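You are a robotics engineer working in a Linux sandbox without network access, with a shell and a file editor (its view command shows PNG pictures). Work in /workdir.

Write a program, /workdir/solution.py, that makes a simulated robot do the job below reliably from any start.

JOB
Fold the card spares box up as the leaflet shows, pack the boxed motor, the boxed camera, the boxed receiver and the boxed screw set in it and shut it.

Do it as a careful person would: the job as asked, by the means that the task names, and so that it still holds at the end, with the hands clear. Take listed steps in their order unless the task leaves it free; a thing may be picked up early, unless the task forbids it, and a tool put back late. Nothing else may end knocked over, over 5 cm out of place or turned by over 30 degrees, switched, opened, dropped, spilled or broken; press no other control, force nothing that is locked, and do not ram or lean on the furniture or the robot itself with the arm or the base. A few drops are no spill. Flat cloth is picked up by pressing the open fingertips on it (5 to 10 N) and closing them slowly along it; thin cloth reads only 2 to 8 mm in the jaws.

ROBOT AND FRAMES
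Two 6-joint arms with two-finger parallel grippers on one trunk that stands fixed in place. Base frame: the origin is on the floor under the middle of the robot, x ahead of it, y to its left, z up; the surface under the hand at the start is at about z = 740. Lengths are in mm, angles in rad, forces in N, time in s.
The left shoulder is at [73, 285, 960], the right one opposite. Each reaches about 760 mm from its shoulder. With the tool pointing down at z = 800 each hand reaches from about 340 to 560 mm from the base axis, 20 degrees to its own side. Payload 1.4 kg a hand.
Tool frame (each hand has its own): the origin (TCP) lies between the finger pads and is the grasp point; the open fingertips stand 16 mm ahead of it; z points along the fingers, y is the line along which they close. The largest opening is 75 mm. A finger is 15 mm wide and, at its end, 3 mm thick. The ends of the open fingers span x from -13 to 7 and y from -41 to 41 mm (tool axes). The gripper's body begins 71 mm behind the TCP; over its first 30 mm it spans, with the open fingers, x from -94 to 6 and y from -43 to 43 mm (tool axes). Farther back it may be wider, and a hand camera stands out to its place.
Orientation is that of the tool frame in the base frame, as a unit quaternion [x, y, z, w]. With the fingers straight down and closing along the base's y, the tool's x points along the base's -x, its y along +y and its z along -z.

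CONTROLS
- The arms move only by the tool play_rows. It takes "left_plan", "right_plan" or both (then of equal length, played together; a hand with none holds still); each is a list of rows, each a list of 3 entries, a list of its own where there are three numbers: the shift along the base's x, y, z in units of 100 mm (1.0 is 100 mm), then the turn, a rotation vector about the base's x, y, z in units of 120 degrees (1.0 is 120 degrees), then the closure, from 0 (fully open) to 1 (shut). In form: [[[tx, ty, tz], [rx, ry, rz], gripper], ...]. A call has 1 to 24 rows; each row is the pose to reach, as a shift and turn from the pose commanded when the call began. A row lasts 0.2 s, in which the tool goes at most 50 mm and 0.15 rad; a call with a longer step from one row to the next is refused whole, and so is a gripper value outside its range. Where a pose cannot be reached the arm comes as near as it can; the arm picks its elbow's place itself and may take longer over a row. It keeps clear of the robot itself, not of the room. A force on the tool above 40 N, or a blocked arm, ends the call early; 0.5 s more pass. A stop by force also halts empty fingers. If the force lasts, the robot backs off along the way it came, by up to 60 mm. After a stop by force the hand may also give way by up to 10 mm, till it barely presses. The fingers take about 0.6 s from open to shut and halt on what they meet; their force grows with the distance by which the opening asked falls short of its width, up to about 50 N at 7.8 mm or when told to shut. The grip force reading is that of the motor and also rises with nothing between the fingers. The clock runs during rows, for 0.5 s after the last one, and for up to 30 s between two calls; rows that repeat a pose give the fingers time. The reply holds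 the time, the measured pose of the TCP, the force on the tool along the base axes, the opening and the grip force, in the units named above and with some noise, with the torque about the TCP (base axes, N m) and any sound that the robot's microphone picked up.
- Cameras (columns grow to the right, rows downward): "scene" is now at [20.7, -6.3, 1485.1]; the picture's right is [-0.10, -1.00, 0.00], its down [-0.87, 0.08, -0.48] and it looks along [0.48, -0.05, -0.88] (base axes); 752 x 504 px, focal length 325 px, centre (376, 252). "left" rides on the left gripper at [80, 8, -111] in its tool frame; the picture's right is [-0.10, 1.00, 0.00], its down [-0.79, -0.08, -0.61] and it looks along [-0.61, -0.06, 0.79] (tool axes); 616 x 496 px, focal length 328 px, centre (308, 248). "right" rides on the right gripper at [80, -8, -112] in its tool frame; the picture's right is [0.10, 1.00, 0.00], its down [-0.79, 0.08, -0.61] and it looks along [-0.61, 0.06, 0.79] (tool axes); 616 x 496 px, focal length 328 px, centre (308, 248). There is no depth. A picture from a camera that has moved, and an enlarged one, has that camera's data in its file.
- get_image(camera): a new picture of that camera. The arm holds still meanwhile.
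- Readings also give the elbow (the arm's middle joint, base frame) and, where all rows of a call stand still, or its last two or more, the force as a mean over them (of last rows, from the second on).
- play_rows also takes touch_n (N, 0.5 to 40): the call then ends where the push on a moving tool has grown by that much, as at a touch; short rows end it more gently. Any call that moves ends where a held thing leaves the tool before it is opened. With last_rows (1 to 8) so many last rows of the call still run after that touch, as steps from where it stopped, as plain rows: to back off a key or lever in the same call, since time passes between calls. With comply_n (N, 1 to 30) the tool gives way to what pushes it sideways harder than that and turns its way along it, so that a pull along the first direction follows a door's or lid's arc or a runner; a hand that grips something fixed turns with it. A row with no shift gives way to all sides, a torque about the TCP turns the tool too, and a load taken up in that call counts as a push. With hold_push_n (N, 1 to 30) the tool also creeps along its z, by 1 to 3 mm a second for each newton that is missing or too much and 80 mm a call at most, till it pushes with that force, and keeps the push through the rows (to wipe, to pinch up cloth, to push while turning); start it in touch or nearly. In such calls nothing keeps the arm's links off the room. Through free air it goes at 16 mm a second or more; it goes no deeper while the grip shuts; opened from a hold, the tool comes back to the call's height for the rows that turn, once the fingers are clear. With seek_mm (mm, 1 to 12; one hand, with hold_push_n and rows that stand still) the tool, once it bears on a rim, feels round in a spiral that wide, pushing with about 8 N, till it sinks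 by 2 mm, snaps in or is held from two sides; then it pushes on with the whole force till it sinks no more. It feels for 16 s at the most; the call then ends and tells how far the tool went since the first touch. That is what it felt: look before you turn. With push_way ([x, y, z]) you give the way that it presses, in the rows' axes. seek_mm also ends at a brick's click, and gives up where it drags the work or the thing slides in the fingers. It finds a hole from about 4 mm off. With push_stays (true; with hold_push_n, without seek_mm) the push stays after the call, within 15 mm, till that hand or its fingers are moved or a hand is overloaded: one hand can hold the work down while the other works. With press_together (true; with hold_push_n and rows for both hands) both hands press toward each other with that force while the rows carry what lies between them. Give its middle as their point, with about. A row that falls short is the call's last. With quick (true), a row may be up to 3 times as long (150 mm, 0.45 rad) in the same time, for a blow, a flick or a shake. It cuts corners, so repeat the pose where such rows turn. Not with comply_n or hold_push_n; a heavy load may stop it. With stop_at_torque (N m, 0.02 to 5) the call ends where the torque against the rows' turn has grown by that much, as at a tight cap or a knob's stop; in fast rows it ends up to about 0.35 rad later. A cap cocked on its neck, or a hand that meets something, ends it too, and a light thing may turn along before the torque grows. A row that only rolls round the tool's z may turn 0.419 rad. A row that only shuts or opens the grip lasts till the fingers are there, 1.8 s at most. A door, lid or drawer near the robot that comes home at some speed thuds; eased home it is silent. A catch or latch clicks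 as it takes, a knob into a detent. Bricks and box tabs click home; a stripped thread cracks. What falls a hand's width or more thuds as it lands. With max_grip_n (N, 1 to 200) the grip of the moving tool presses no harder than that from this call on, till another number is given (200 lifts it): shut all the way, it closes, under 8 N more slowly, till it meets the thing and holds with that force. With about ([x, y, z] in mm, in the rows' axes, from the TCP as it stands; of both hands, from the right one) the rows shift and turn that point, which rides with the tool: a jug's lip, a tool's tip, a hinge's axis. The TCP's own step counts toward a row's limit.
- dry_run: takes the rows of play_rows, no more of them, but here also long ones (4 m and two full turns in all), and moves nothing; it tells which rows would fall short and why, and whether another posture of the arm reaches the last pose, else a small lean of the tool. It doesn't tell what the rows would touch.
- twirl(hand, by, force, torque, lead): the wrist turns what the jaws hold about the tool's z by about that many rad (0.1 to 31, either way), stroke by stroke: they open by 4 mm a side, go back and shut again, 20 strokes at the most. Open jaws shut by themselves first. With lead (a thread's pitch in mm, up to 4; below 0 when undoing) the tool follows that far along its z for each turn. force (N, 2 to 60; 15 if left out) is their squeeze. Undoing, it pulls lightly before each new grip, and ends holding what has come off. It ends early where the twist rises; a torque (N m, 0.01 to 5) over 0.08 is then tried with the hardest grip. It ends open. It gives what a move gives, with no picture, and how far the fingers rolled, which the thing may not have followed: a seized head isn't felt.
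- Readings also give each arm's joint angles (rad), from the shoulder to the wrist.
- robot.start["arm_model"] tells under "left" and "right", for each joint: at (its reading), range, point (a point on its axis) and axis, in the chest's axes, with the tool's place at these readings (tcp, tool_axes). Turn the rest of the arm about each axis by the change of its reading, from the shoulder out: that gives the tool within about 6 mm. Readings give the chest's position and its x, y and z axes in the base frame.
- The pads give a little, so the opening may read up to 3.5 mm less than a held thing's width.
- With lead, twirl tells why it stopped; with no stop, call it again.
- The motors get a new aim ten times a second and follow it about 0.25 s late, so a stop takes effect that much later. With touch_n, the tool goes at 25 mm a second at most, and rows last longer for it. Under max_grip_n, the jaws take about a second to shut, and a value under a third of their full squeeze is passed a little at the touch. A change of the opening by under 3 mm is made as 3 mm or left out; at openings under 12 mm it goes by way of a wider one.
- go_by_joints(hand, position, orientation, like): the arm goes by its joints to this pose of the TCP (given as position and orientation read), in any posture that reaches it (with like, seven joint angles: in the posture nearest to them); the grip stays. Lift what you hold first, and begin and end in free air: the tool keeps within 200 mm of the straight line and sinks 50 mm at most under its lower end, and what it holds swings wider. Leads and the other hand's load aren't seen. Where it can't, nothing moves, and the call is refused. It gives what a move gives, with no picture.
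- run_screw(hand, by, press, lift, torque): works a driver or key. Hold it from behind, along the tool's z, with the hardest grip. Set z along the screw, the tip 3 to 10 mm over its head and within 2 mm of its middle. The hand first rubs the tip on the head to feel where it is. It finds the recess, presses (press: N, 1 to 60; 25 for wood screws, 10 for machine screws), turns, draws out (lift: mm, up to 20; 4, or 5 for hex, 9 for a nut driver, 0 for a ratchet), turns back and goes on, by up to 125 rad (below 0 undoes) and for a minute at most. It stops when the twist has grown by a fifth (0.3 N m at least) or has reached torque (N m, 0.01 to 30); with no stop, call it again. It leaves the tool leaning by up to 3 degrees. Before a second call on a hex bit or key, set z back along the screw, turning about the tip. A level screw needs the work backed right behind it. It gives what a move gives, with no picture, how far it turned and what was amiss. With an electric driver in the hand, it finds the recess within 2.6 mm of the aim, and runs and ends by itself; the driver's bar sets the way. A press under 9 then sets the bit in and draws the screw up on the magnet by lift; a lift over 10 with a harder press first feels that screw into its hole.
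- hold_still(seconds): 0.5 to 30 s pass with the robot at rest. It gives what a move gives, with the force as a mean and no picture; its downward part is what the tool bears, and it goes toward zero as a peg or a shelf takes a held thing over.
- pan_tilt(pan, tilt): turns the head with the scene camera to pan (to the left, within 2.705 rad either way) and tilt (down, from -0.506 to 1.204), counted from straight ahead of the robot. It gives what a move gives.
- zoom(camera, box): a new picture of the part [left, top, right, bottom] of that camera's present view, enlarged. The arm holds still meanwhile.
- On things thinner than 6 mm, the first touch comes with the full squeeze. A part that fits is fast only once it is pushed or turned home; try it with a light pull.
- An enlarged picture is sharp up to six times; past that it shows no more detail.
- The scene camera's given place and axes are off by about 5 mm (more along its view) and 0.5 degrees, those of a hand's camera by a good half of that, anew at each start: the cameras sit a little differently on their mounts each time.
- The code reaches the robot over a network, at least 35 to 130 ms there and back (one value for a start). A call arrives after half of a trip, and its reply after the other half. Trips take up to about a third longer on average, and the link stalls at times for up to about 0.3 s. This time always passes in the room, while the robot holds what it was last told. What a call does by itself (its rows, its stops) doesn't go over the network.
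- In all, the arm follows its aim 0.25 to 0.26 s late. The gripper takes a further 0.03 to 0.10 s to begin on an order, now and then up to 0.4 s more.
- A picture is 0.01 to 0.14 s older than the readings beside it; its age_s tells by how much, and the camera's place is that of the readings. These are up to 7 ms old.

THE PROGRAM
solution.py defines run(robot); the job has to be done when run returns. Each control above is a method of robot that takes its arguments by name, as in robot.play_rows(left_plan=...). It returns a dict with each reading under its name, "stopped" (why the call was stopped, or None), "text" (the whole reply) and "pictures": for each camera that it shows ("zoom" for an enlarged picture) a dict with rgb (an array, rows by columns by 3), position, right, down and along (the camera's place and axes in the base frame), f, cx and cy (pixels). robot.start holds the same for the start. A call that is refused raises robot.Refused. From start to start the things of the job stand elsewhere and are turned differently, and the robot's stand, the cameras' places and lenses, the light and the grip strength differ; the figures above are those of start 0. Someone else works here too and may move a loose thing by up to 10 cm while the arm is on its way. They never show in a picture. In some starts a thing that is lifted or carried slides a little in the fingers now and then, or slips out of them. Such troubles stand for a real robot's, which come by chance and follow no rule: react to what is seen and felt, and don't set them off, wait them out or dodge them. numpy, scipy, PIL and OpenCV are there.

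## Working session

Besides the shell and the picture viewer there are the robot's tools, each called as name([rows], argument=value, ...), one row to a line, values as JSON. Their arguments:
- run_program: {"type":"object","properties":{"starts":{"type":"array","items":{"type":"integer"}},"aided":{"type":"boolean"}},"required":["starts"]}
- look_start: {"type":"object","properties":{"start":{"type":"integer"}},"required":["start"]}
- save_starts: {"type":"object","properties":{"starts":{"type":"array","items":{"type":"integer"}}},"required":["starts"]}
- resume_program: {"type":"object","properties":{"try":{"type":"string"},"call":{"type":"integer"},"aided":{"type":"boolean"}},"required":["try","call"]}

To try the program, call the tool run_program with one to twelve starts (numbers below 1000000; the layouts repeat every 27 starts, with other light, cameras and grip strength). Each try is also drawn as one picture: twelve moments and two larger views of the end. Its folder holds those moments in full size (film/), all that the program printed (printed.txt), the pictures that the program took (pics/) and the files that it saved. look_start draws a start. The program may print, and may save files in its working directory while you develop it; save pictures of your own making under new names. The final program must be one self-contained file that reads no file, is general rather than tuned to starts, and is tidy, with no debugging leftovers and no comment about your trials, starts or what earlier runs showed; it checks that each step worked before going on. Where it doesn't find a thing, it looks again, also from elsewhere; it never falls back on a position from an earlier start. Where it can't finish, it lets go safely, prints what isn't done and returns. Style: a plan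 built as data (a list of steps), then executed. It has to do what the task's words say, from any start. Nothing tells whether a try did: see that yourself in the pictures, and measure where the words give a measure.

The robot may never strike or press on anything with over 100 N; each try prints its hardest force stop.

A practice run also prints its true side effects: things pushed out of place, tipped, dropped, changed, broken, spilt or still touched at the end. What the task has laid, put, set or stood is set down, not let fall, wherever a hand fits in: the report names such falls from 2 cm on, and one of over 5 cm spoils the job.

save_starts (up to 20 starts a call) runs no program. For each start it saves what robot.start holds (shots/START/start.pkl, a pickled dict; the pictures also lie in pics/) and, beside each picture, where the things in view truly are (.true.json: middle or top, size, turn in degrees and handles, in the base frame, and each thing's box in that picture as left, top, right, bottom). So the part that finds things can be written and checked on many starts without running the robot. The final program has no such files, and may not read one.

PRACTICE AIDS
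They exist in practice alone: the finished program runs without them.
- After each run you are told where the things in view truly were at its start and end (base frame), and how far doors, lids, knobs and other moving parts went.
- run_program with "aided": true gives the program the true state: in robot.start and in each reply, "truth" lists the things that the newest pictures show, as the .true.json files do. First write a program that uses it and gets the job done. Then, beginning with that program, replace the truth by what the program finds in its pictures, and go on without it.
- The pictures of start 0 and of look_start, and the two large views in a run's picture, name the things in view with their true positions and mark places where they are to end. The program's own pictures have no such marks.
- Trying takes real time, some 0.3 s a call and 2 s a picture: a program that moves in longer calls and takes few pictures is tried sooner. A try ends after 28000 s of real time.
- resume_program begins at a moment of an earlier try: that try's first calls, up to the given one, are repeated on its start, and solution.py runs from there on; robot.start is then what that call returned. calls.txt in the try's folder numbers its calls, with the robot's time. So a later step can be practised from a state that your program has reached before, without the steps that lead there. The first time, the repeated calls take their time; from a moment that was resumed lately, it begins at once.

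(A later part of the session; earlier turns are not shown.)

run_program(starts=[0,2,10,20,21,23], aided=true)

```text
start 0: the program ran to its end; ended at 363 s after 150 calls; force stops 1, the hardest at 40 N; side effects: none; picture: runs/054_start0/film.png
truly, at the start (base frame, mm): card spares box middle [415.0, 50.0, 741.0], turned -67.0 degrees; boxed motor middle [338.0, -191.0, 759.0], turned -84.0 degrees; card spares box inside top [416.0, 50.0, 743.0], turned -67.0 degrees; boxed camera middle [354.0, -279.0, 758.0], turned -76.0 degrees; boxed receiver middle [429.0, -176.0, 754.0], turned -83.0 degrees; boxed screw set middle [445.0, -265.0, 755.0], turned -76.0 degrees; card spares box inner wall middle [277.0, -10.0, 741.0], turned to 0.0 degrees (shut 90.0, open 0.0); card spares box wall top middle [300.0, 0.0, 741.0], turned to -0.0 degrees (shut 90.0, open 0.0); card spares box front wall middle [324.0, 10.0, 741.0], turned to -0.0 degrees (shut 90.0, open 0.0); card spares box left front ear middle [274.0, 119.0, 741.0], turned to -0.0 degrees (shut 90.0, open 0.0); card spares box right front ear middle [368.0, -100.0, 741.0], turned to -0.0 degrees (shut 90.0, open 0.0); card spares box left side middle [368.0, 159.0, 741.0], turned to 0.0 degrees (shut 90.0, open 0.0); order tray middle [392.0, -228.0, 745.0], turned -80.0 degrees; card spares box right side middle [462.0, -60.0, 741.0], turned to 0.0 degrees (shut 90.0, open 0.0); card spares box back wall middle [506.0, 89.0, 741.0], turned to -0.0 degrees (shut 90.0, open 0.0); card spares box left back ear middle [459.0, 198.0, 741.0], turned to 0.0 degrees (shut 90.0, open 0.0)
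truly, at the end (base frame, mm): card spares box middle [375.0, 100.0, 741.0], turned -98.0 degrees; boxed motor middle [338.0, -191.0, 759.0], turned -84.0 degrees; card spares box inside top [377.0, 100.0, 743.0], turned -98.0 degrees; boxed receiver middle [429.0, -176.0, 754.0], turned -83.0 degrees; card spares box left back ear middle [487.0, 186.0, 764.0], turned to -5.8 degrees (shut 90.0, open 0.0); card spares box right side middle [362.0, 3.0, 764.0], turned to 85.9 degrees (shut 90.0, open 0.0); card spares box left lid wing middle [585.0, 181.0, 750.0], turned to 0.0 degrees (shut 90.0, open 0.0); card spares box right front ear middle [261.0, 13.0, 764.0], turned to -8.7 degrees (shut 90.0, open 0.0); card spares box front wall middle [277.0, 114.0, 742.0], turned to 0.0 degrees (shut 90.0, open 0.0); card spares box wall top middle [252.0, 118.0, 742.0], turned to 0.3 degrees (shut 90.0, open 0.0); card spares box back wall middle [474.0, 86.0, 744.0], turned to 5.1 degrees (shut 90.0, open 0.0); card spares box lid middle [566.0, 73.0, 750.0], turned to -1.4 degrees (shut 90.0, open 0.0); card spares box inner wall middle [226.0, 122.0, 742.0], turned to 0.1 degrees (shut 90.0, open 0.0); card spares box left side middle [389.0, 197.0, 764.0], turned to 86.7 degrees (shut 90.0, open 0.0); card spares box left front ear middle [305.0, 181.0, 766.0], turned to 74.2 degrees (shut 90.0, open 0.0); card spares box right back ear middle [458.0, -15.0, 764.0], turned to -9.0 degrees (shut 90.0, open 0.0)
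truly, parts that move: card spares box inner wall turns from 90 (shut) to 0 (open) degrees: 0 at the start, 0 to 0.1 on the way, 0.1 at the end; card spares box wall top turns from 90 (shut) to 0 (open) degrees: -0 at the start, -0 to 0.3 on the way, 0.3 at the end; card spares box front wall turns from 90 (shut) to 0 (open) degrees: -0 at the start, -0.1 to 2.3 on the way, 0 at the end; card spares box left front ear turns from 90 (shut) to 0 (open) degrees: -0 at the start, -19.9 to 140.7 on the way, 74.2 at the end; card spares box right front ear turns from 90 (shut) to 0 (open) degrees: -0 at the start, -20.3 to 0.1 on the way, -8.7 at the end; card spares box left side turns from 90 (shut) to 0 (open) degrees: 0 at the start, 0 to 144.8 on the way, 86.7 at the end; card spares box right side turns from 90 (shut) to 0 (open) degrees: 0 at the start, 0 to 145 on the way, 85.9 at the end; card spares box back wall turns from 90 (shut) to 0 (open) degrees: -0 at the start, -0 to 22.2 on the way, 5.1 at the end
EXC

start 2: the program ran to its end; ended at 189 s after 91 calls; force stops 0; side effects: spares box right side is still touched; spares box right back ear is still touched; spares box back is still touched; spares box left side is still touched; picture: runs/054_start2/film.png
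truly, at the start (base frame, mm): card spares box middle [474.0, 155.0, 741.0], turned -65.0 degrees; boxed motor middle [394.0, -116.0, 759.0], turned -90.0 degrees; card spares box inside top [475.0, 155.0, 743.0], turned -65.0 degrees; boxed camera middle [401.0, -206.0, 758.0], turned -82.0 degrees; boxed receiver middle [486.0, -112.0, 754.0], turned -89.0 degrees; boxed screw set middle [492.0, -202.0, 755.0], turned -82.0 degrees; order tray middle [443.0, -159.0, 745.0], turned -86.0 degrees; card spares box inner wall middle [337.0, 91.0, 741.0], turned to 0.0 degrees (shut 90.0, open 0.0); card spares box wall top middle [360.0, 102.0, 741.0], turned to -0.0 degrees (shut 90.0, open 0.0); card spares box front wall middle [384.0, 112.0, 741.0], turned to -0.0 degrees (shut 90.0, open 0.0); card spares box left front ear middle [331.0, 219.0, 741.0], turned to -0.0 degrees (shut 90.0, open 0.0); card spares box right front ear middle [432.0, 4.0, 741.0], turned to -0.0 degrees (shut 90.0, open 0.0); landing pad middle [657.0, -313.0, 764.0], its own corners [[666.0, -319.0, 741.0], [583.0, -225.0, 750.0], [646.0, -262.0, 830.0], [761.0, -427.0, 741.0]], 19% lying open; card spares box left side middle [423.0, 262.0, 741.0], turned to 0.0 degrees (shut 90.0, open 0.0); card spares box right side middle [524.0, 47.0, 741.0], turned to 0.0 degrees (shut 90.0, open 0.0); card spares box back wall middle [564.0, 197.0, 741.0], turned to -0.0 degrees (shut 90.0, open 0.0)
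truly, at the end (base frame, mm): card spares box middle [410.0, 97.0, 836.0], turned -92.0 degrees; boxed motor middle [394.0, -116.0, 759.0], turned -90.0 degrees; card spares box inside top [411.0, 96.0, 837.0], turned -92.0 degrees; boxed camera middle [401.0, -206.0, 758.0], turned -82.0 degrees; boxed receiver middle [486.0, -112.0, 754.0], turned -89.0 degrees; card spares box left side middle [411.0, 148.0, 944.0], turned to 8.6 degrees (shut 90.0, open 0.0); card spares box right side middle [408.0, 32.0, 746.0], turned to 52.8 degrees (shut 90.0, open 0.0); card spares box right back ear middle [506.0, 29.0, 745.0], turned to -0.6 degrees (shut 90.0, open 0.0); card spares box left back ear middle [510.0, 144.0, 943.0], turned to 0.1 degrees (shut 90.0, open 0.0); card spares box back wall middle [507.0, 87.0, 840.0], turned to 21.5 degrees (shut 90.0, open 0.0); card spares box left front ear middle [310.0, 151.0, 943.0], turned to 0.0 degrees (shut 90.0, open 0.0); card spares box right front ear middle [306.0, 35.0, 746.0], turned to 0.1 degrees (shut 90.0, open 0.0); card spares box right lid wing middle [589.0, -6.0, 763.0], turned to 7.9 degrees (shut 90.0, open 0.0); card spares box front wall middle [311.0, 100.0, 836.0], turned to 1.2 degrees (shut 90.0, open 0.0); card spares box left lid wing middle [593.0, 93.0, 957.0], turned to 0.0 degrees (shut 90.0, open 0.0); card spares box lid middle [589.0, 46.0, 859.0], turned to 7.4 degrees (shut 90.0, open 0.0)
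truly, parts that move: card spares box inner wall turns from 90 (shut) to 0 (open) degrees: 0 at the start, 0 to 0 on the way, -0 at the end; card spares box wall top turns from 90 (shut) to 0 (open) degrees: -0 at the start, -0 to -0 on the way, -0 at the end; card spares box front wall turns from 90 (shut) to 0 (open) degrees: -0 at the start, -0 to 1.2 on the way, 1.2 at the end; card spares box left front ear turns from 90 (shut) to 0 (open) degrees: -0 at the start, -0 to -0 on the way, 0 at the end; card spares box right front ear turns from 90 (shut) to 0 (open) degrees: -0 at the start, -0 to 0.1 on the way, 0.1 at the end; card spares box left side turns from 90 (shut) to 0 (open) degrees: 0 at the start, 0 to 9.9 on the way, 8.6 at the end; card spares box right side turns from 90 (shut) to 0 (open) degrees: 0 at the start, 0 to 53.5 on the way, 52.8 at the end; card spares box back wall turns from 90 (shut) to 0 (open) degrees: -0 at the start, -0 to 22.1 on the way, 21.5 at the end
EXC

start 10: the program ran to its end; ended at 185 s after 95 calls; force stops 0; side effects: spares box right side is still touched; spares box left side is still touched; picture: runs/054_start10/film.png
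truly, at the start (base frame, mm): card spares box middle [328.0, 172.0, 741.0], turned -120.0 degrees; boxed motor middle [236.0, -46.0, 759.0], turned -102.0 degrees; card spares box inside top [329.0, 171.0, 743.0], turned -120.0 degrees; boxed camera middle [224.0, -135.0, 758.0], turned -94.0 degrees; boxed receiver middle [327.0, -61.0, 754.0], turned -101.0 degrees; boxed screw set middle [315.0, -150.0, 755.0], turned -94.0 degrees; order tray middle [276.0, -98.0, 745.0], turned -98.0 degrees; card spares box right back ear middle [353.0, 20.0, 741.0], turned to 0.0 degrees (shut 90.0, open 0.0); card spares box right lid wing middle [443.0, -21.0, 741.0], turned to 0.0 degrees (shut 90.0, open 0.0); card spares box front wall middle [242.0, 222.0, 741.0], turned to -0.0 degrees (shut 90.0, open 0.0); card spares box right side middle [268.0, 69.0, 741.0], turned to 0.0 degrees (shut 90.0, open 0.0); card spares box wall top middle [220.0, 235.0, 741.0], turned to -0.0 degrees (shut 90.0, open 0.0); card spares box right front ear middle [180.0, 121.0, 741.0], turned to -0.0 degrees (shut 90.0, open 0.0); card spares box back wall middle [414.0, 122.0, 741.0], turned to -0.0 degrees (shut 90.0, open 0.0); card spares box inner wall middle [198.0, 248.0, 741.0], turned to 0.0 degrees (shut 90.0, open 0.0); card spares box left side middle [388.0, 275.0, 741.0], turned to 0.0 degrees (shut 90.0, open 0.0)
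truly, at the end (base frame, mm): card spares box middle [359.0, 173.0, 837.0], turned -95.0 degrees; boxed motor middle [236.0, -46.0, 759.0], turned -102.0 degrees; card spares box inside top [361.0, 172.0, 838.0], turned -95.0 degrees; boxed camera middle [224.0, -135.0, 758.0], turned -94.0 degrees; boxed receiver middle [327.0, -61.0, 754.0], turned -101.0 degrees; boxed screw set middle [315.0, -150.0, 755.0], turned -94.0 degrees; card spares box left side middle [364.0, 229.0, 942.0], turned to 5.5 degrees (shut 90.0, open 0.0); card spares box right side middle [354.0, 105.0, 747.0], turned to 47.4 degrees (shut 90.0, open 0.0); card spares box right back ear middle [452.0, 98.0, 747.0], turned to 0.9 degrees (shut 90.0, open 0.0); card spares box left back ear middle [462.0, 221.0, 942.0], turned to 0.1 degrees (shut 90.0, open 0.0); card spares box back wall middle [457.0, 160.0, 840.0], turned to 16.5 degrees (shut 90.0, open 0.0); card spares box left front ear middle [262.0, 237.0, 942.0], turned to 0.0 degrees (shut 90.0, open 0.0); card spares box right front ear middle [252.0, 114.0, 746.0], turned to -0.6 degrees (shut 90.0, open 0.0); card spares box right lid wing middle [539.0, 68.0, 762.0], turned to 6.2 degrees (shut 90.0, open 0.0); card spares box front wall middle [260.0, 181.0, 837.0], turned to 0.1 degrees (shut 90.0, open 0.0); card spares box left lid wing middle [548.0, 174.0, 953.0], turned to 0.0 degrees (shut 90.0, open 0.0)
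truly, parts that move: card spares box right back ear turns from 90 (shut) to 0 (open) degrees: 0 at the start, 0 to 0.9 on the way, 0.9 at the end; card spares box right lid wing turns from 90 (shut) to 0 (open) degrees: 0 at the start, 0 to 6.3 on the way, 6.2 at the end; card spares box front wall turns from 90 (shut) to 0 (open) degrees: -0 at the start, -0 to 0.8 on the way, 0.1 at the end; card spares box right side turns from 90 (shut) to 0 (open) degrees: 0 at the start, 0 to 48 on the way, 47.4 at the end; card spares box wall top turns from 90 (shut) to 0 (open) degrees: -0 at the start, -0 to -0 on the way, -0 at the end; card spares box right front ear turns from 90 (shut) to 0 (open) degrees: -0 at the start, -0.6 to -0 on the way, -0.6 at the end; card spares box back wall turns from 90 (shut) to 0 (open) degrees: -0 at the start, -0 to 17 on the way, 16.5 at the end; card spares box inner wall turns from 90 (shut) to 0 (open) degrees: 0 at the start, 0 to 0 on the way, -0 at the end
EXC

start 20: the program ran to its end; ended at 358 s after 151 calls; force stops 1, the hardest at 40 N; side effects: spares box is still touched; picture: runs/054_start20/film.png
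truly, at the start (base frame, mm): card spares box middle [363.0, 84.0, 741.0], turned -64.0 degrees; boxed motor middle [214.0, -157.0, 759.0], turned -88.0 degrees; card spares box inside top [365.0, 85.0, 743.0], turned -64.0 degrees; boxed camera middle [224.0, -247.0, 758.0], turned -80.0 degrees; boxed receiver middle [306.0, -149.0, 754.0], turned -87.0 degrees; boxed screw set middle [316.0, -238.0, 755.0], turned -80.0 degrees; card spares box wall top middle [250.0, 30.0, 741.0], turned to -0.0 degrees (shut 90.0, open 0.0); card spares box front wall middle [274.0, 41.0, 741.0], turned to -0.0 degrees (shut 90.0, open 0.0); card spares box inner wall middle [227.0, 19.0, 741.0], turned to 0.0 degrees (shut 90.0, open 0.0); card spares box right front ear middle [323.0, -67.0, 741.0], turned to -0.0 degrees (shut 90.0, open 0.0); card spares box left front ear middle [220.0, 147.0, 741.0], turned to -0.0 degrees (shut 90.0, open 0.0); card spares box right side middle [415.0, -23.0, 741.0], turned to 0.0 degrees (shut 90.0, open 0.0); order tray middle [265.0, -198.0, 745.0], turned -84.0 degrees; card spares box left side middle [311.0, 192.0, 741.0], turned to 0.0 degrees (shut 90.0, open 0.0); card spares box back wall middle [453.0, 127.0, 741.0], turned to -0.0 degrees (shut 90.0, open 0.0); card spares box right back ear middle [504.0, 20.0, 741.0], turned to 0.0 degrees (shut 90.0, open 0.0)
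truly, at the end (base frame, mm): card spares box middle [368.0, 105.0, 741.0], turned -101.0 degrees; boxed motor middle [214.0, -157.0, 759.0], turned -88.0 degrees; card spares box inside top [370.0, 105.0, 743.0], turned -101.0 degrees; boxed camera middle [224.0, -247.0, 758.0], turned -80.0 degrees; boxed receiver middle [306.0, -149.0, 754.0], turned -87.0 degrees; card spares box left back ear middle [483.0, 186.0, 764.0], turned to -6.2 degrees (shut 90.0, open 0.0); card spares box right side middle [350.0, 8.0, 764.0], turned to 85.2 degrees (shut 90.0, open 0.0); card spares box left lid wing middle [581.0, 176.0, 752.0], turned to 0.0 degrees (shut 90.0, open 0.0); card spares box right front ear middle [250.0, 21.0, 763.0], turned to -12.5 degrees (shut 90.0, open 0.0); card spares box front wall middle [271.0, 123.0, 742.0], turned to 0.0 degrees (shut 90.0, open 0.0); card spares box wall top middle [245.0, 128.0, 742.0], turned to 0.0 degrees (shut 90.0, open 0.0); card spares box back wall middle [466.0, 87.0, 744.0], turned to 5.9 degrees (shut 90.0, open 0.0); card spares box lid middle [558.0, 70.0, 752.0], turned to -1.5 degrees (shut 90.0, open 0.0); card spares box inner wall middle [220.0, 133.0, 742.0], turned to -0.0 degrees (shut 90.0, open 0.0); card spares box left front ear middle [302.0, 189.0, 765.0], turned to 76.0 degrees (shut 90.0, open 0.0); card spares box left side middle [386.0, 201.0, 764.0], turned to 87.0 degrees (shut 90.0, open 0.0)
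truly, parts that move: card spares box wall top turns from 90 (shut) to 0 (open) degrees: -0 at the start, -0 to -0 on the way, 0 at the end; card spares box front wall turns from 90 (shut) to 0 (open) degrees: -0 at the start, -0 to 2 on the way, 0 at the end; card spares box inner wall turns from 90 (shut) to 0 (open) degrees: 0 at the start, 0 to 0 on the way, -0 at the end; card spares box right front ear turns from 90 (shut) to 0 (open) degrees: -0 at the start, -26.5 to 0.1 on the way, -12.5 at the end; card spares box left front ear turns from 90 (shut) to 0 (open) degrees: -0 at the start, -20.9 to 144.9 on the way, 76 at the end; card spares box right side turns from 90 (shut) to 0 (open) degrees: 0 at the start, 0 to 147.1 on the way, 85.2 at the end; card spares box left side turns from 90 (shut) to 0 (open) degrees: 0 at the start, 0 to 145.2 on the way, 87 at the end; card spares box back wall turns from 90 (shut) to 0 (open) degrees: -0 at the start, -0 to 22.6 on the way, 5.9 at the end
EXC

start 21: the program ran to its end; ended at 173 s after 83 calls; force stops 0; side effects: spares box right side is still touched; spares box left side is still touched; picture: runs/054_start21/film.png
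truly, at the start (base frame, mm): card spares box middle [414.0, 203.0, 741.0], turned -99.0 degrees; boxed motor middle [284.0, -38.0, 759.0], turned -101.0 degrees; card spares box inside top [416.0, 202.0, 743.0], turned -99.0 degrees; boxed camera middle [273.0, -127.0, 758.0], turned -93.0 degrees; boxed receiver middle [375.0, -51.0, 754.0], turned -101.0 degrees; boxed screw set middle [364.0, -140.0, 755.0], turned -93.0 degrees; order tray middle [324.0, -89.0, 745.0], turned -97.0 degrees; card spares box front wall middle [316.0, 219.0, 741.0], turned to -0.0 degrees (shut 90.0, open 0.0); card spares box wall top middle [290.0, 223.0, 741.0], turned to -0.0 degrees (shut 90.0, open 0.0); card spares box inner wall middle [265.0, 227.0, 741.0], turned to 0.0 degrees (shut 90.0, open 0.0); card spares box right front ear middle [294.0, 102.0, 741.0], turned to -0.0 degrees (shut 90.0, open 0.0); card spares box left front ear middle [332.0, 336.0, 741.0], turned to -0.0 degrees (shut 90.0, open 0.0); card spares box right side middle [395.0, 85.0, 741.0], turned to 0.0 degrees (shut 90.0, open 0.0); card spares box left side middle [433.0, 320.0, 741.0], turned to 0.0 degrees (shut 90.0, open 0.0); card spares box back wall middle [512.0, 187.0, 741.0], turned to -0.0 degrees (shut 90.0, open 0.0); card spares box right back ear middle [492.0, 70.0, 741.0], turned to 0.0 degrees (shut 90.0, open 0.0)
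truly, at the end (base frame, mm): card spares box middle [379.0, 189.0, 830.0], turned -90.0 degrees; boxed motor middle [284.0, -38.0, 759.0], turned -101.0 degrees; card spares box inside top [381.0, 188.0, 831.0], turned -90.0 degrees; boxed camera middle [273.0, -127.0, 758.0], turned -93.0 degrees; boxed receiver middle [375.0, -51.0, 754.0], turned -101.0 degrees; card spares box left side middle [379.0, 255.0, 930.0], turned to 4.6 degrees (shut 90.0, open 0.0); card spares box right side middle [379.0, 113.0, 746.0], turned to 44.2 degrees (shut 90.0, open 0.0); card spares box right back ear middle [478.0, 113.0, 746.0], turned to 0.5 degrees (shut 90.0, open 0.0); card spares box left back ear middle [477.0, 255.0, 929.0], turned to 0.1 degrees (shut 90.0, open 0.0); card spares box back wall middle [477.0, 185.0, 833.0], turned to 13.9 degrees (shut 90.0, open 0.0); card spares box left front ear middle [277.0, 254.0, 929.0], turned to 0.0 degrees (shut 90.0, open 0.0); card spares box right front ear middle [277.0, 113.0, 746.0], turned to -0.5 degrees (shut 90.0, open 0.0); card spares box right lid wing middle [569.0, 97.0, 761.0], turned to 5.7 degrees (shut 90.0, open 0.0); card spares box front wall middle [280.0, 189.0, 830.0], turned to 0.0 degrees (shut 90.0, open 0.0); card spares box left lid wing middle [569.0, 221.0, 941.0], turned to 0.0 degrees (shut 90.0, open 0.0); card spares box lid middle [567.0, 160.0, 850.0], turned to 6.1 degrees (shut 90.0, open 0.0)
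truly, parts that move: card spares box front wall turns from 90 (shut) to 0 (open) degrees: -0 at the start, -0 to 0.6 on the way, 0 at the end; card spares box wall top turns from 90 (shut) to 0 (open) degrees: -0 at the start, -0 to -0 on the way, -0 at the end; card spares box inner wall turns from 90 (shut) to 0 (open) degrees: 0 at the start, 0 to 0 on the way, -0 at the end; card spares box right front ear turns from 90 (shut) to 0 (open) degrees: -0 at the start, -0.5 to -0 on the way, -0.5 at the end; card spares box left front ear turns from 90 (shut) to 0 (open) degrees: -0 at the start, -0 to -0 on the way, 0 at the end; card spares box right side turns from 90 (shut) to 0 (open) degrees: 0 at the start, 0 to 45.4 on the way, 44.2 at the end; card spares box left side turns from 90 (shut) to 0 (open) degrees: 0 at the start, 0 to 4.7 on the way, 4.6 at the end; card spares box back wall turns from 90 (shut) to 0 (open) degrees: -0 at the start, -0 to 14.6 on the way, 13.9 at the end
EXC

start 23: the program ran to its end; ended at 341 s after 147 calls; force stops 0; side effects: none; picture: runs/054_start23/film.png
truly, at the start (base frame, mm): card spares box middle [451.0, 51.0, 741.0], turned -94.0 degrees; boxed motor middle [341.0, -156.0, 759.0], turned -106.0 degrees; card spares box inside top [453.0, 51.0, 743.0], turned -94.0 degrees; boxed camera middle [322.0, -244.0, 758.0], turned -99.0 degrees; boxed receiver middle [431.0, -178.0, 754.0], turned -106.0 degrees; boxed screw set middle [411.0, -266.0, 755.0], turned -99.0 degrees; order tray middle [376.0, -211.0, 745.0], turned -103.0 degrees; card spares box inner wall middle [301.0, 62.0, 741.0], turned to 0.0 degrees (shut 90.0, open 0.0); card spares box wall top middle [326.0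, 61.0, 741.0], turned to -0.0 degrees (shut 90.0, open 0.0); card spares box front wall middle [352.0, 59.0, 741.0], turned to -0.0 degrees (shut 90.0, open 0.0); card spares box right front ear middle [341.0, -60.0, 741.0], turned to -0.0 degrees (shut 90.0, open 0.0); card spares box left front ear middle [359.0, 177.0, 741.0], turned to -0.0 degrees (shut 90.0, open 0.0); card spares box right side middle [442.0, -68.0, 741.0], turned to 0.0 degrees (shut 90.0, open 0.0); card spares box left side middle [460.0, 170.0, 741.0], turned to 0.0 degrees (shut 90.0, open 0.0); card spares box right back ear middle [540.0, -75.0, 741.0], turned to 0.0 degrees (shut 90.0, open 0.0); card spares box back wall middle [550.0, 43.0, 741.0], turned to -0.0 degrees (shut 90.0, open 0.0)
truly, at the end (base frame, mm): card spares box middle [397.0, 105.0, 741.0], turned -100.0 degrees; boxed motor middle [341.0, -156.0, 759.0], turned -106.0 degrees; card spares box inside top [398.0, 104.0, 743.0], turned -100.0 degrees; boxed camera middle [322.0, -244.0, 758.0], turned -99.0 degrees; boxed receiver middle [431.0, -178.0, 754.0], turned -106.0 degrees; boxed screw set middle [411.0, -266.0, 755.0], turned -99.0 degrees; card spares box left front ear middle [318.0, 198.0, 765.0], turned to 44.1 degrees (shut 90.0, open 0.0); order tray middle [376.0, -211.0, 745.0], turned -103.0 degrees; card spares box left side middle [413.0, 202.0, 764.0], turned to 85.6 degrees (shut 90.0, open 0.0); card spares box inner wall middle [248.0, 130.0, 742.0], turned to 0.0 degrees (shut 90.0, open 0.0); card spares box wall top middle [273.0, 126.0, 742.0], turned to 0.0 degrees (shut 90.0, open 0.0); card spares box front wall middle [299.0, 122.0, 742.0], turned to 0.2 degrees (shut 90.0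, open 0.0); card spares box left back ear middle [511.0, 189.0, 764.0], turned to -8.8 degrees (shut 90.0, open 0.0); landing pad middle [607.0, -363.0, 764.0], its own corners [[616.0, -369.0, 741.0], [533.0, -275.0, 750.0], [596.0, -312.0, 830.0], [711.0, -477.0, 741.0]], 19% lying open; card spares box right front ear middle [279.0, 20.0, 764.0], turned to -11.5 degrees (shut 90.0, open 0.0); card spares box back wall middle [495.0, 88.0, 743.0], turned to 2.7 degrees (shut 90.0, open 0.0)
truly, parts that move: card spares box inner wall turns from 90 (shut) to 0 (open) degrees: 0 at the start, 0 to 0 on the way, 0 at the end; card spares box wall top turns from 90 (shut) to 0 (open) degrees: -0 at the start, -0 to -0 on the way, 0 at the end; card spares box front wall turns from 90 (shut) to 0 (open) degrees: -0 at the start, -0 to 7.2 on the way, 0.2 at the end; card spares box right front ear turns from 90 (shut) to 0 (open) degrees: -0 at the start, -25.3 to -0 on the way, -11.5 at the end; card spares box left front ear turns from 90 (shut) to 0 (open) degrees: -0 at the start, -20.1 to 58.3 on the way, 44.1 at the end; card spares box right side turns from 90 (shut) to 0 (open) degrees: 0 at the start, 0 to 146.8 on the way, 86.7 at the end; card spares box left side turns from 90 (shut) to 0 (open) degrees: 0 at the start, 0 to 144.8 on the way, 85.6 at the end; card spares box right back ear turns from 90 (shut) to 0 (open) degrees: 0 at the start, -25.8 to 0.5 on the way, -11.8 at the end
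EXC
```

```bash
cd /workdir; dev/o 6 230 | grep -v "^view\|MARK\|^    [a-z]" | grep -E "^==|^blank|misfit|^lag|  #|slid|^[0-9]+ (left|right|ear|front|sides|rolled|firm) \||Failed|Stopped|Error" | cut -c1-170
```

```text
== 054_start0/
blank [420.  49.] 22.50 off [ 5. -1.] -0.48 tray [ 394.7 -228.8] -112.95
left misfit [0.9 1.  1.  1.2 0.7 1.2 0.8 0.7] err [ 0.   0.1  0.8  2.4  1.1  0.3 -0.  -0.6 -0.9] [21.2  2.2 -0.9] [ 3.3 -2.   0.7] band [0.5 1.5 0.9 0.9 1.3 0.9] [-0.  -0
right misfit [1.3 1.1 0.7 1.1 0.7 1.2 0.6 0.7] err [-0.   0.1  0.1  3.1  0.3  1.6 -0.1 -0.5 -0.8] [13.1  4.4 -3.2] [-1.   4.   3.6] band [0.5 1.6 1.1 1.2 1.  1.1] [-0.1  
lag 0 left [-0.4 -2.3  2. ]
lag 0 right [-0.9  0.8  2.2]
lag 1 left [-0.3  0.2  2.3]
lag 1 right [-0.6  0.6  3.7]
62 slid | box 400,78,742 -90 0   | 
70 slid | box 394,87,742 -97 0   | 
78 slid | box 394,88,742 -98 0   | 
107 left | box 396,88,741 -98 0  lbe=-9 lfe=-8 L=85 R=20 | 
124 right | box 391,106,742 -101 0  B=5 lbe=-7 lfe=-8 L=85 rfe=-9 | 
139 ear | box 392,106,741 -101 0  B=5 lbe=-7 lfe=74 L=76 rfe=-9 | 
  # 148 stopped in row 10 (right hand): the force on the tool passed its limit at 40 N (the readings are from after the stop); the commanded pose is now the measured one
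<run_path>.Stopped: stopped in row 10 (right hand): the force on the tool passed its limit at 40 N (the readings are from after the stop); the commanded pose is now the m
== 054_start10/
blank [324. 172.] -30.00 off [-4.  0.] 0.12 tray [272.5 -98.1] 14.84
  # 10 left hand out of reach, approached as far as the arm can: row 10 (row 10: the arm would meet the robot's body; short by 6.0 mm and 0.052 rad)
  # 11 left hand out of reach, approached as far as the arm can: row 1 (row 1: the arm would meet the robot's body; short by 7.0 mm and 0.052 rad)
  # 12 left hand out of reach, approached as far as the arm can: row 1 (row 1: the arm would meet the robot's body; short by 5.0 mm and 0.017 rad)
left misfit [1.2 0.8 0.9 1.3 0.8 1.  0.6 1. ] err [-0.  -0.5  1.   1.   0.   3.9  0.  -0.2  0.1] [ 4.   3.2 -0.1] [ 2.7 -1.4 -2.5] band [0.5 1.3 0.9 0.9 1.  0.9] [ 0.  -0
right misfit [0.9 1.5 1.1 1.3 0.8 0.6 1.2 0.9] err [-0.  -0.2 -0.4 -2.3 -1.5  1.8 -0.3  0.3 -0.2] [-12.9  -5.7   4.7] [ 2.5 -1.7 -0.9] band [0.5 1.6 1.  1.2 1.1 1.1] [ 0.
lag 0 left [-0.5 -1.4  3.2]
lag 0 right [-1.  -0.1  1. ]
lag 1 left [ 1.1 -0.2  1.6]
lag 1 right [-1.6  1.2  2.6]
66 slid | box 359,217,742 -102 0   | 
74 slid | box 363,225,742 -96 0   | 
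82 slid | box 364,225,742 -95 0   | 
  # 92 the left forearm leant on something, up to 12 N
  # 93 the left forearm leant on something, up to 5 N | stopped in row 22 (right hand): the arm was blocked (hand on something outside); the commanded pose is now the mea
<run_path>.Stopped: stopped in row 22 (right hand): the arm was blocked (hand on something outside); the commanded pose is now the measured one
== 054_start2/
blank [471. 154.] 25.00 off [-3. -1.] 0.15 tray [ 440.8 -160.1] -53.35
left misfit [0.8 0.9 0.6 0.8 0.4 1.4 0.6 0.6] err [ 0.   0.5  1.3  1.9  1.4  4.6  0.1 -1.2 -0.1] [11.3 -0.5 -0.6] [-1.2 -4.5  4.4] band [0.5 1.3 1.  1.  1.1 1.1] [-0.   0
right misfit [1.3 0.5 0.6 0.8 0.5 0.9 0.8 0.9] err [-0.   0.1  0.3 -1.9 -3.1 -0.3 -0.7 -0.2 -0.8] [-9.9 -6.3  4.4] [ 6.8  4.2 -0.5] band [0.5 1.7 1.1 1.  0.9 1.1] [-0.  -
lag 0 left [-0.4 -0.2  1.3]
lag 0 right [-0.6  2.4  2.4]
lag 1 left [ 1.2 -1.3  1.9]
lag 1 right [-0.9  1.1 -0.1]
62 slid | box 432,145,742 -80 0   | 
70 slid | box 418,149,742 -88 0   | 
78 slid | box 411,151,742 -92 0   | 
  # 89 stopped in row 22 (right hand): the arm was blocked (hand on something outside); the commanded pose is now the measured one
<run_path>.Stopped: stopped in row 22 (right hand): the arm was blocked (hand on something outside); the commanded pose is now the measured one
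== 054_start20/
blank [357.  85.] 25.00 off [-6.  1.] -0.69 tray [ 255.6 -195.8] -85.89
left misfit [0.7 0.7 1.  1.2 0.7 0.9 0.3 0.5] err [ 0.   0.3  0.4 -5.7 -0.4 -4.2  0.2 -0.4 -0.2] [-24.2   1.6   4.8] [ 0.4 -1.7  1.6] band [0.4 1.2 0.9 0.8 1.  1.1] [ 0. 
right misfit [1.3 1.2 0.7 1.1 0.6 1.5 0.7 0.4] err [-0.  -0.3  0.5  2.1 -1.1 -4.3 -0.2  0.  -0.9] [-0.7  4.9 -0.5] [ 4.2 -0.4 -1.2] band [0.4 1.4 0.9 1.1 0.9 0.8] [ 0.  -
lag 0 left [ 0.7 -2.3  2.1]
lag 0 right [ 0.3 -0.8  2.8]
lag 1 left [-0.5  1.4  0.4]
lag 1 right [-2.   2.5  0.8]
62 slid | box 369,104,742 -86 0   | 
70 slid | box 371,113,742 -95 0   | 
78 slid | box 370,117,742 -98 0   | 
107 left | box 371,118,741 -98 0  lbe=-9 lfe=-9 L=85 | 
125 right | box 383,112,741 -102 0  lbe=-9 lfe=-9 L=85 | 
140 ear | box 383,111,741 -102 0  lbe=-9 lfe=76 L=78 | 
  # 149 stopped in row 10 (right hand): the force on the tool passed its limit at 40 N (the readings are from after the stop); the commanded pose is now the measured one
<run_path>.Stopped: stopped in row 10 (right hand): the force on the tool passed its limit at 40 N (the readings are from after the stop); the commanded pose is now the m
== 054_start21/
blank [420. 202.] -10.00 off [ 6. -1.] -0.88 tray [325.5 -88.6] 22.86
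left misfit [0.4 0.5 1.  1.  0.5 1.1 0.8 0.5] err [ 0.   0.2  0.1 -4.3  0.4 -0.7 -0.  -0.6 -1. ] [-10.3   5.5   2.3] [ 0.6 -2.6  2.7] band [0.5 1.2 1.1 1.1 1.  1.1] [-0. 
right misfit [1.6 0.5 0.7 1.2 0.8 1.1 0.9 1. ] err [-0.   0.5  1.3  0.4 -1.2  0.1 -0.5 -1.  -0.9] [7.7 0.1 4. ] [ 3.1  1.2 -1.8] band [0.4 1.8 1.1 1.1 0.9 1.2] [-0.   0.1
lag 0 left [ 0.4 -0.5  0.8]
lag 0 right [-1.   0.5  1.5]
lag 1 left [ 0.3 -1.  -0.1]
lag 1 right [ 0.6 -0.4  2.6]
62 slid | box 382,232,742 -91 0   | 
70 slid | box 379,233,742 -90 0   | 
  # 81 stopped in row 20 (right hand): the arm was blocked (hand on something outside); the commanded pose is now the measured one
<run_path>.Stopped: stopped in row 20 (right hand): the arm was blocked (hand on something outside); the commanded pose is now the measured one
== 054_start23/
blank [459.  52.] -5.00 off [8. 1.] -0.62 tray [ 381.2 -209.2] -89.24
left misfit [1.3 1.2 0.6 0.9 0.7 1.9 1.  1.1] err [ 0.  -0.7  1.   1.7  0.6 -1.5  0.5  0.  -0.7] [21.6  4.1 -0.1] [ 0.6  3.5 -1.6] band [0.4 1.3 0.9 1.1 1.2 1.1] [-0.   0
right misfit [1.7 1.  0.9 1.1 1.1 1.5 1.1 1.4] err [ 0.  -0.2  0.8 -0.2  4.  -0.3 -0.3 -0.2  0.4] [6.7 9.  2.4] [ 1.1 -1.   0.4] band [0.3 1.4 0.9 1.1 1.1 0.9] [ 0.   0. 
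lag 0 left [ 0.8 -1.3  2.1]
lag 0 right [-1.3  0.9  2.2]
lag 1 left [0.3 0.9 1.7]
lag 1 right [-0.9  1.3  1. ]
62 slid | box 410,96,742 -98 0   | 
70 slid | box 399,108,742 -100 0   | 
99 left | box 400,106,741 -100 0  B=3 lbe=-9 lfe=-8 L=85 | 
116 right | box 398,104,741 -100 0  B=3 lbe=-9 lfe=-8 L=85 rfe=-12 | 
131 ear | box 397,104,741 -100 0  B=3 lbe=-9 lfe=44 L=86 rfe=-12 | 
145 ear | box 397,105,741 -100 0  B=3 lbe=-9 lfe=44 L=86 rfe=-12 | 
<run_path>.Failed: left front ear is 44
```

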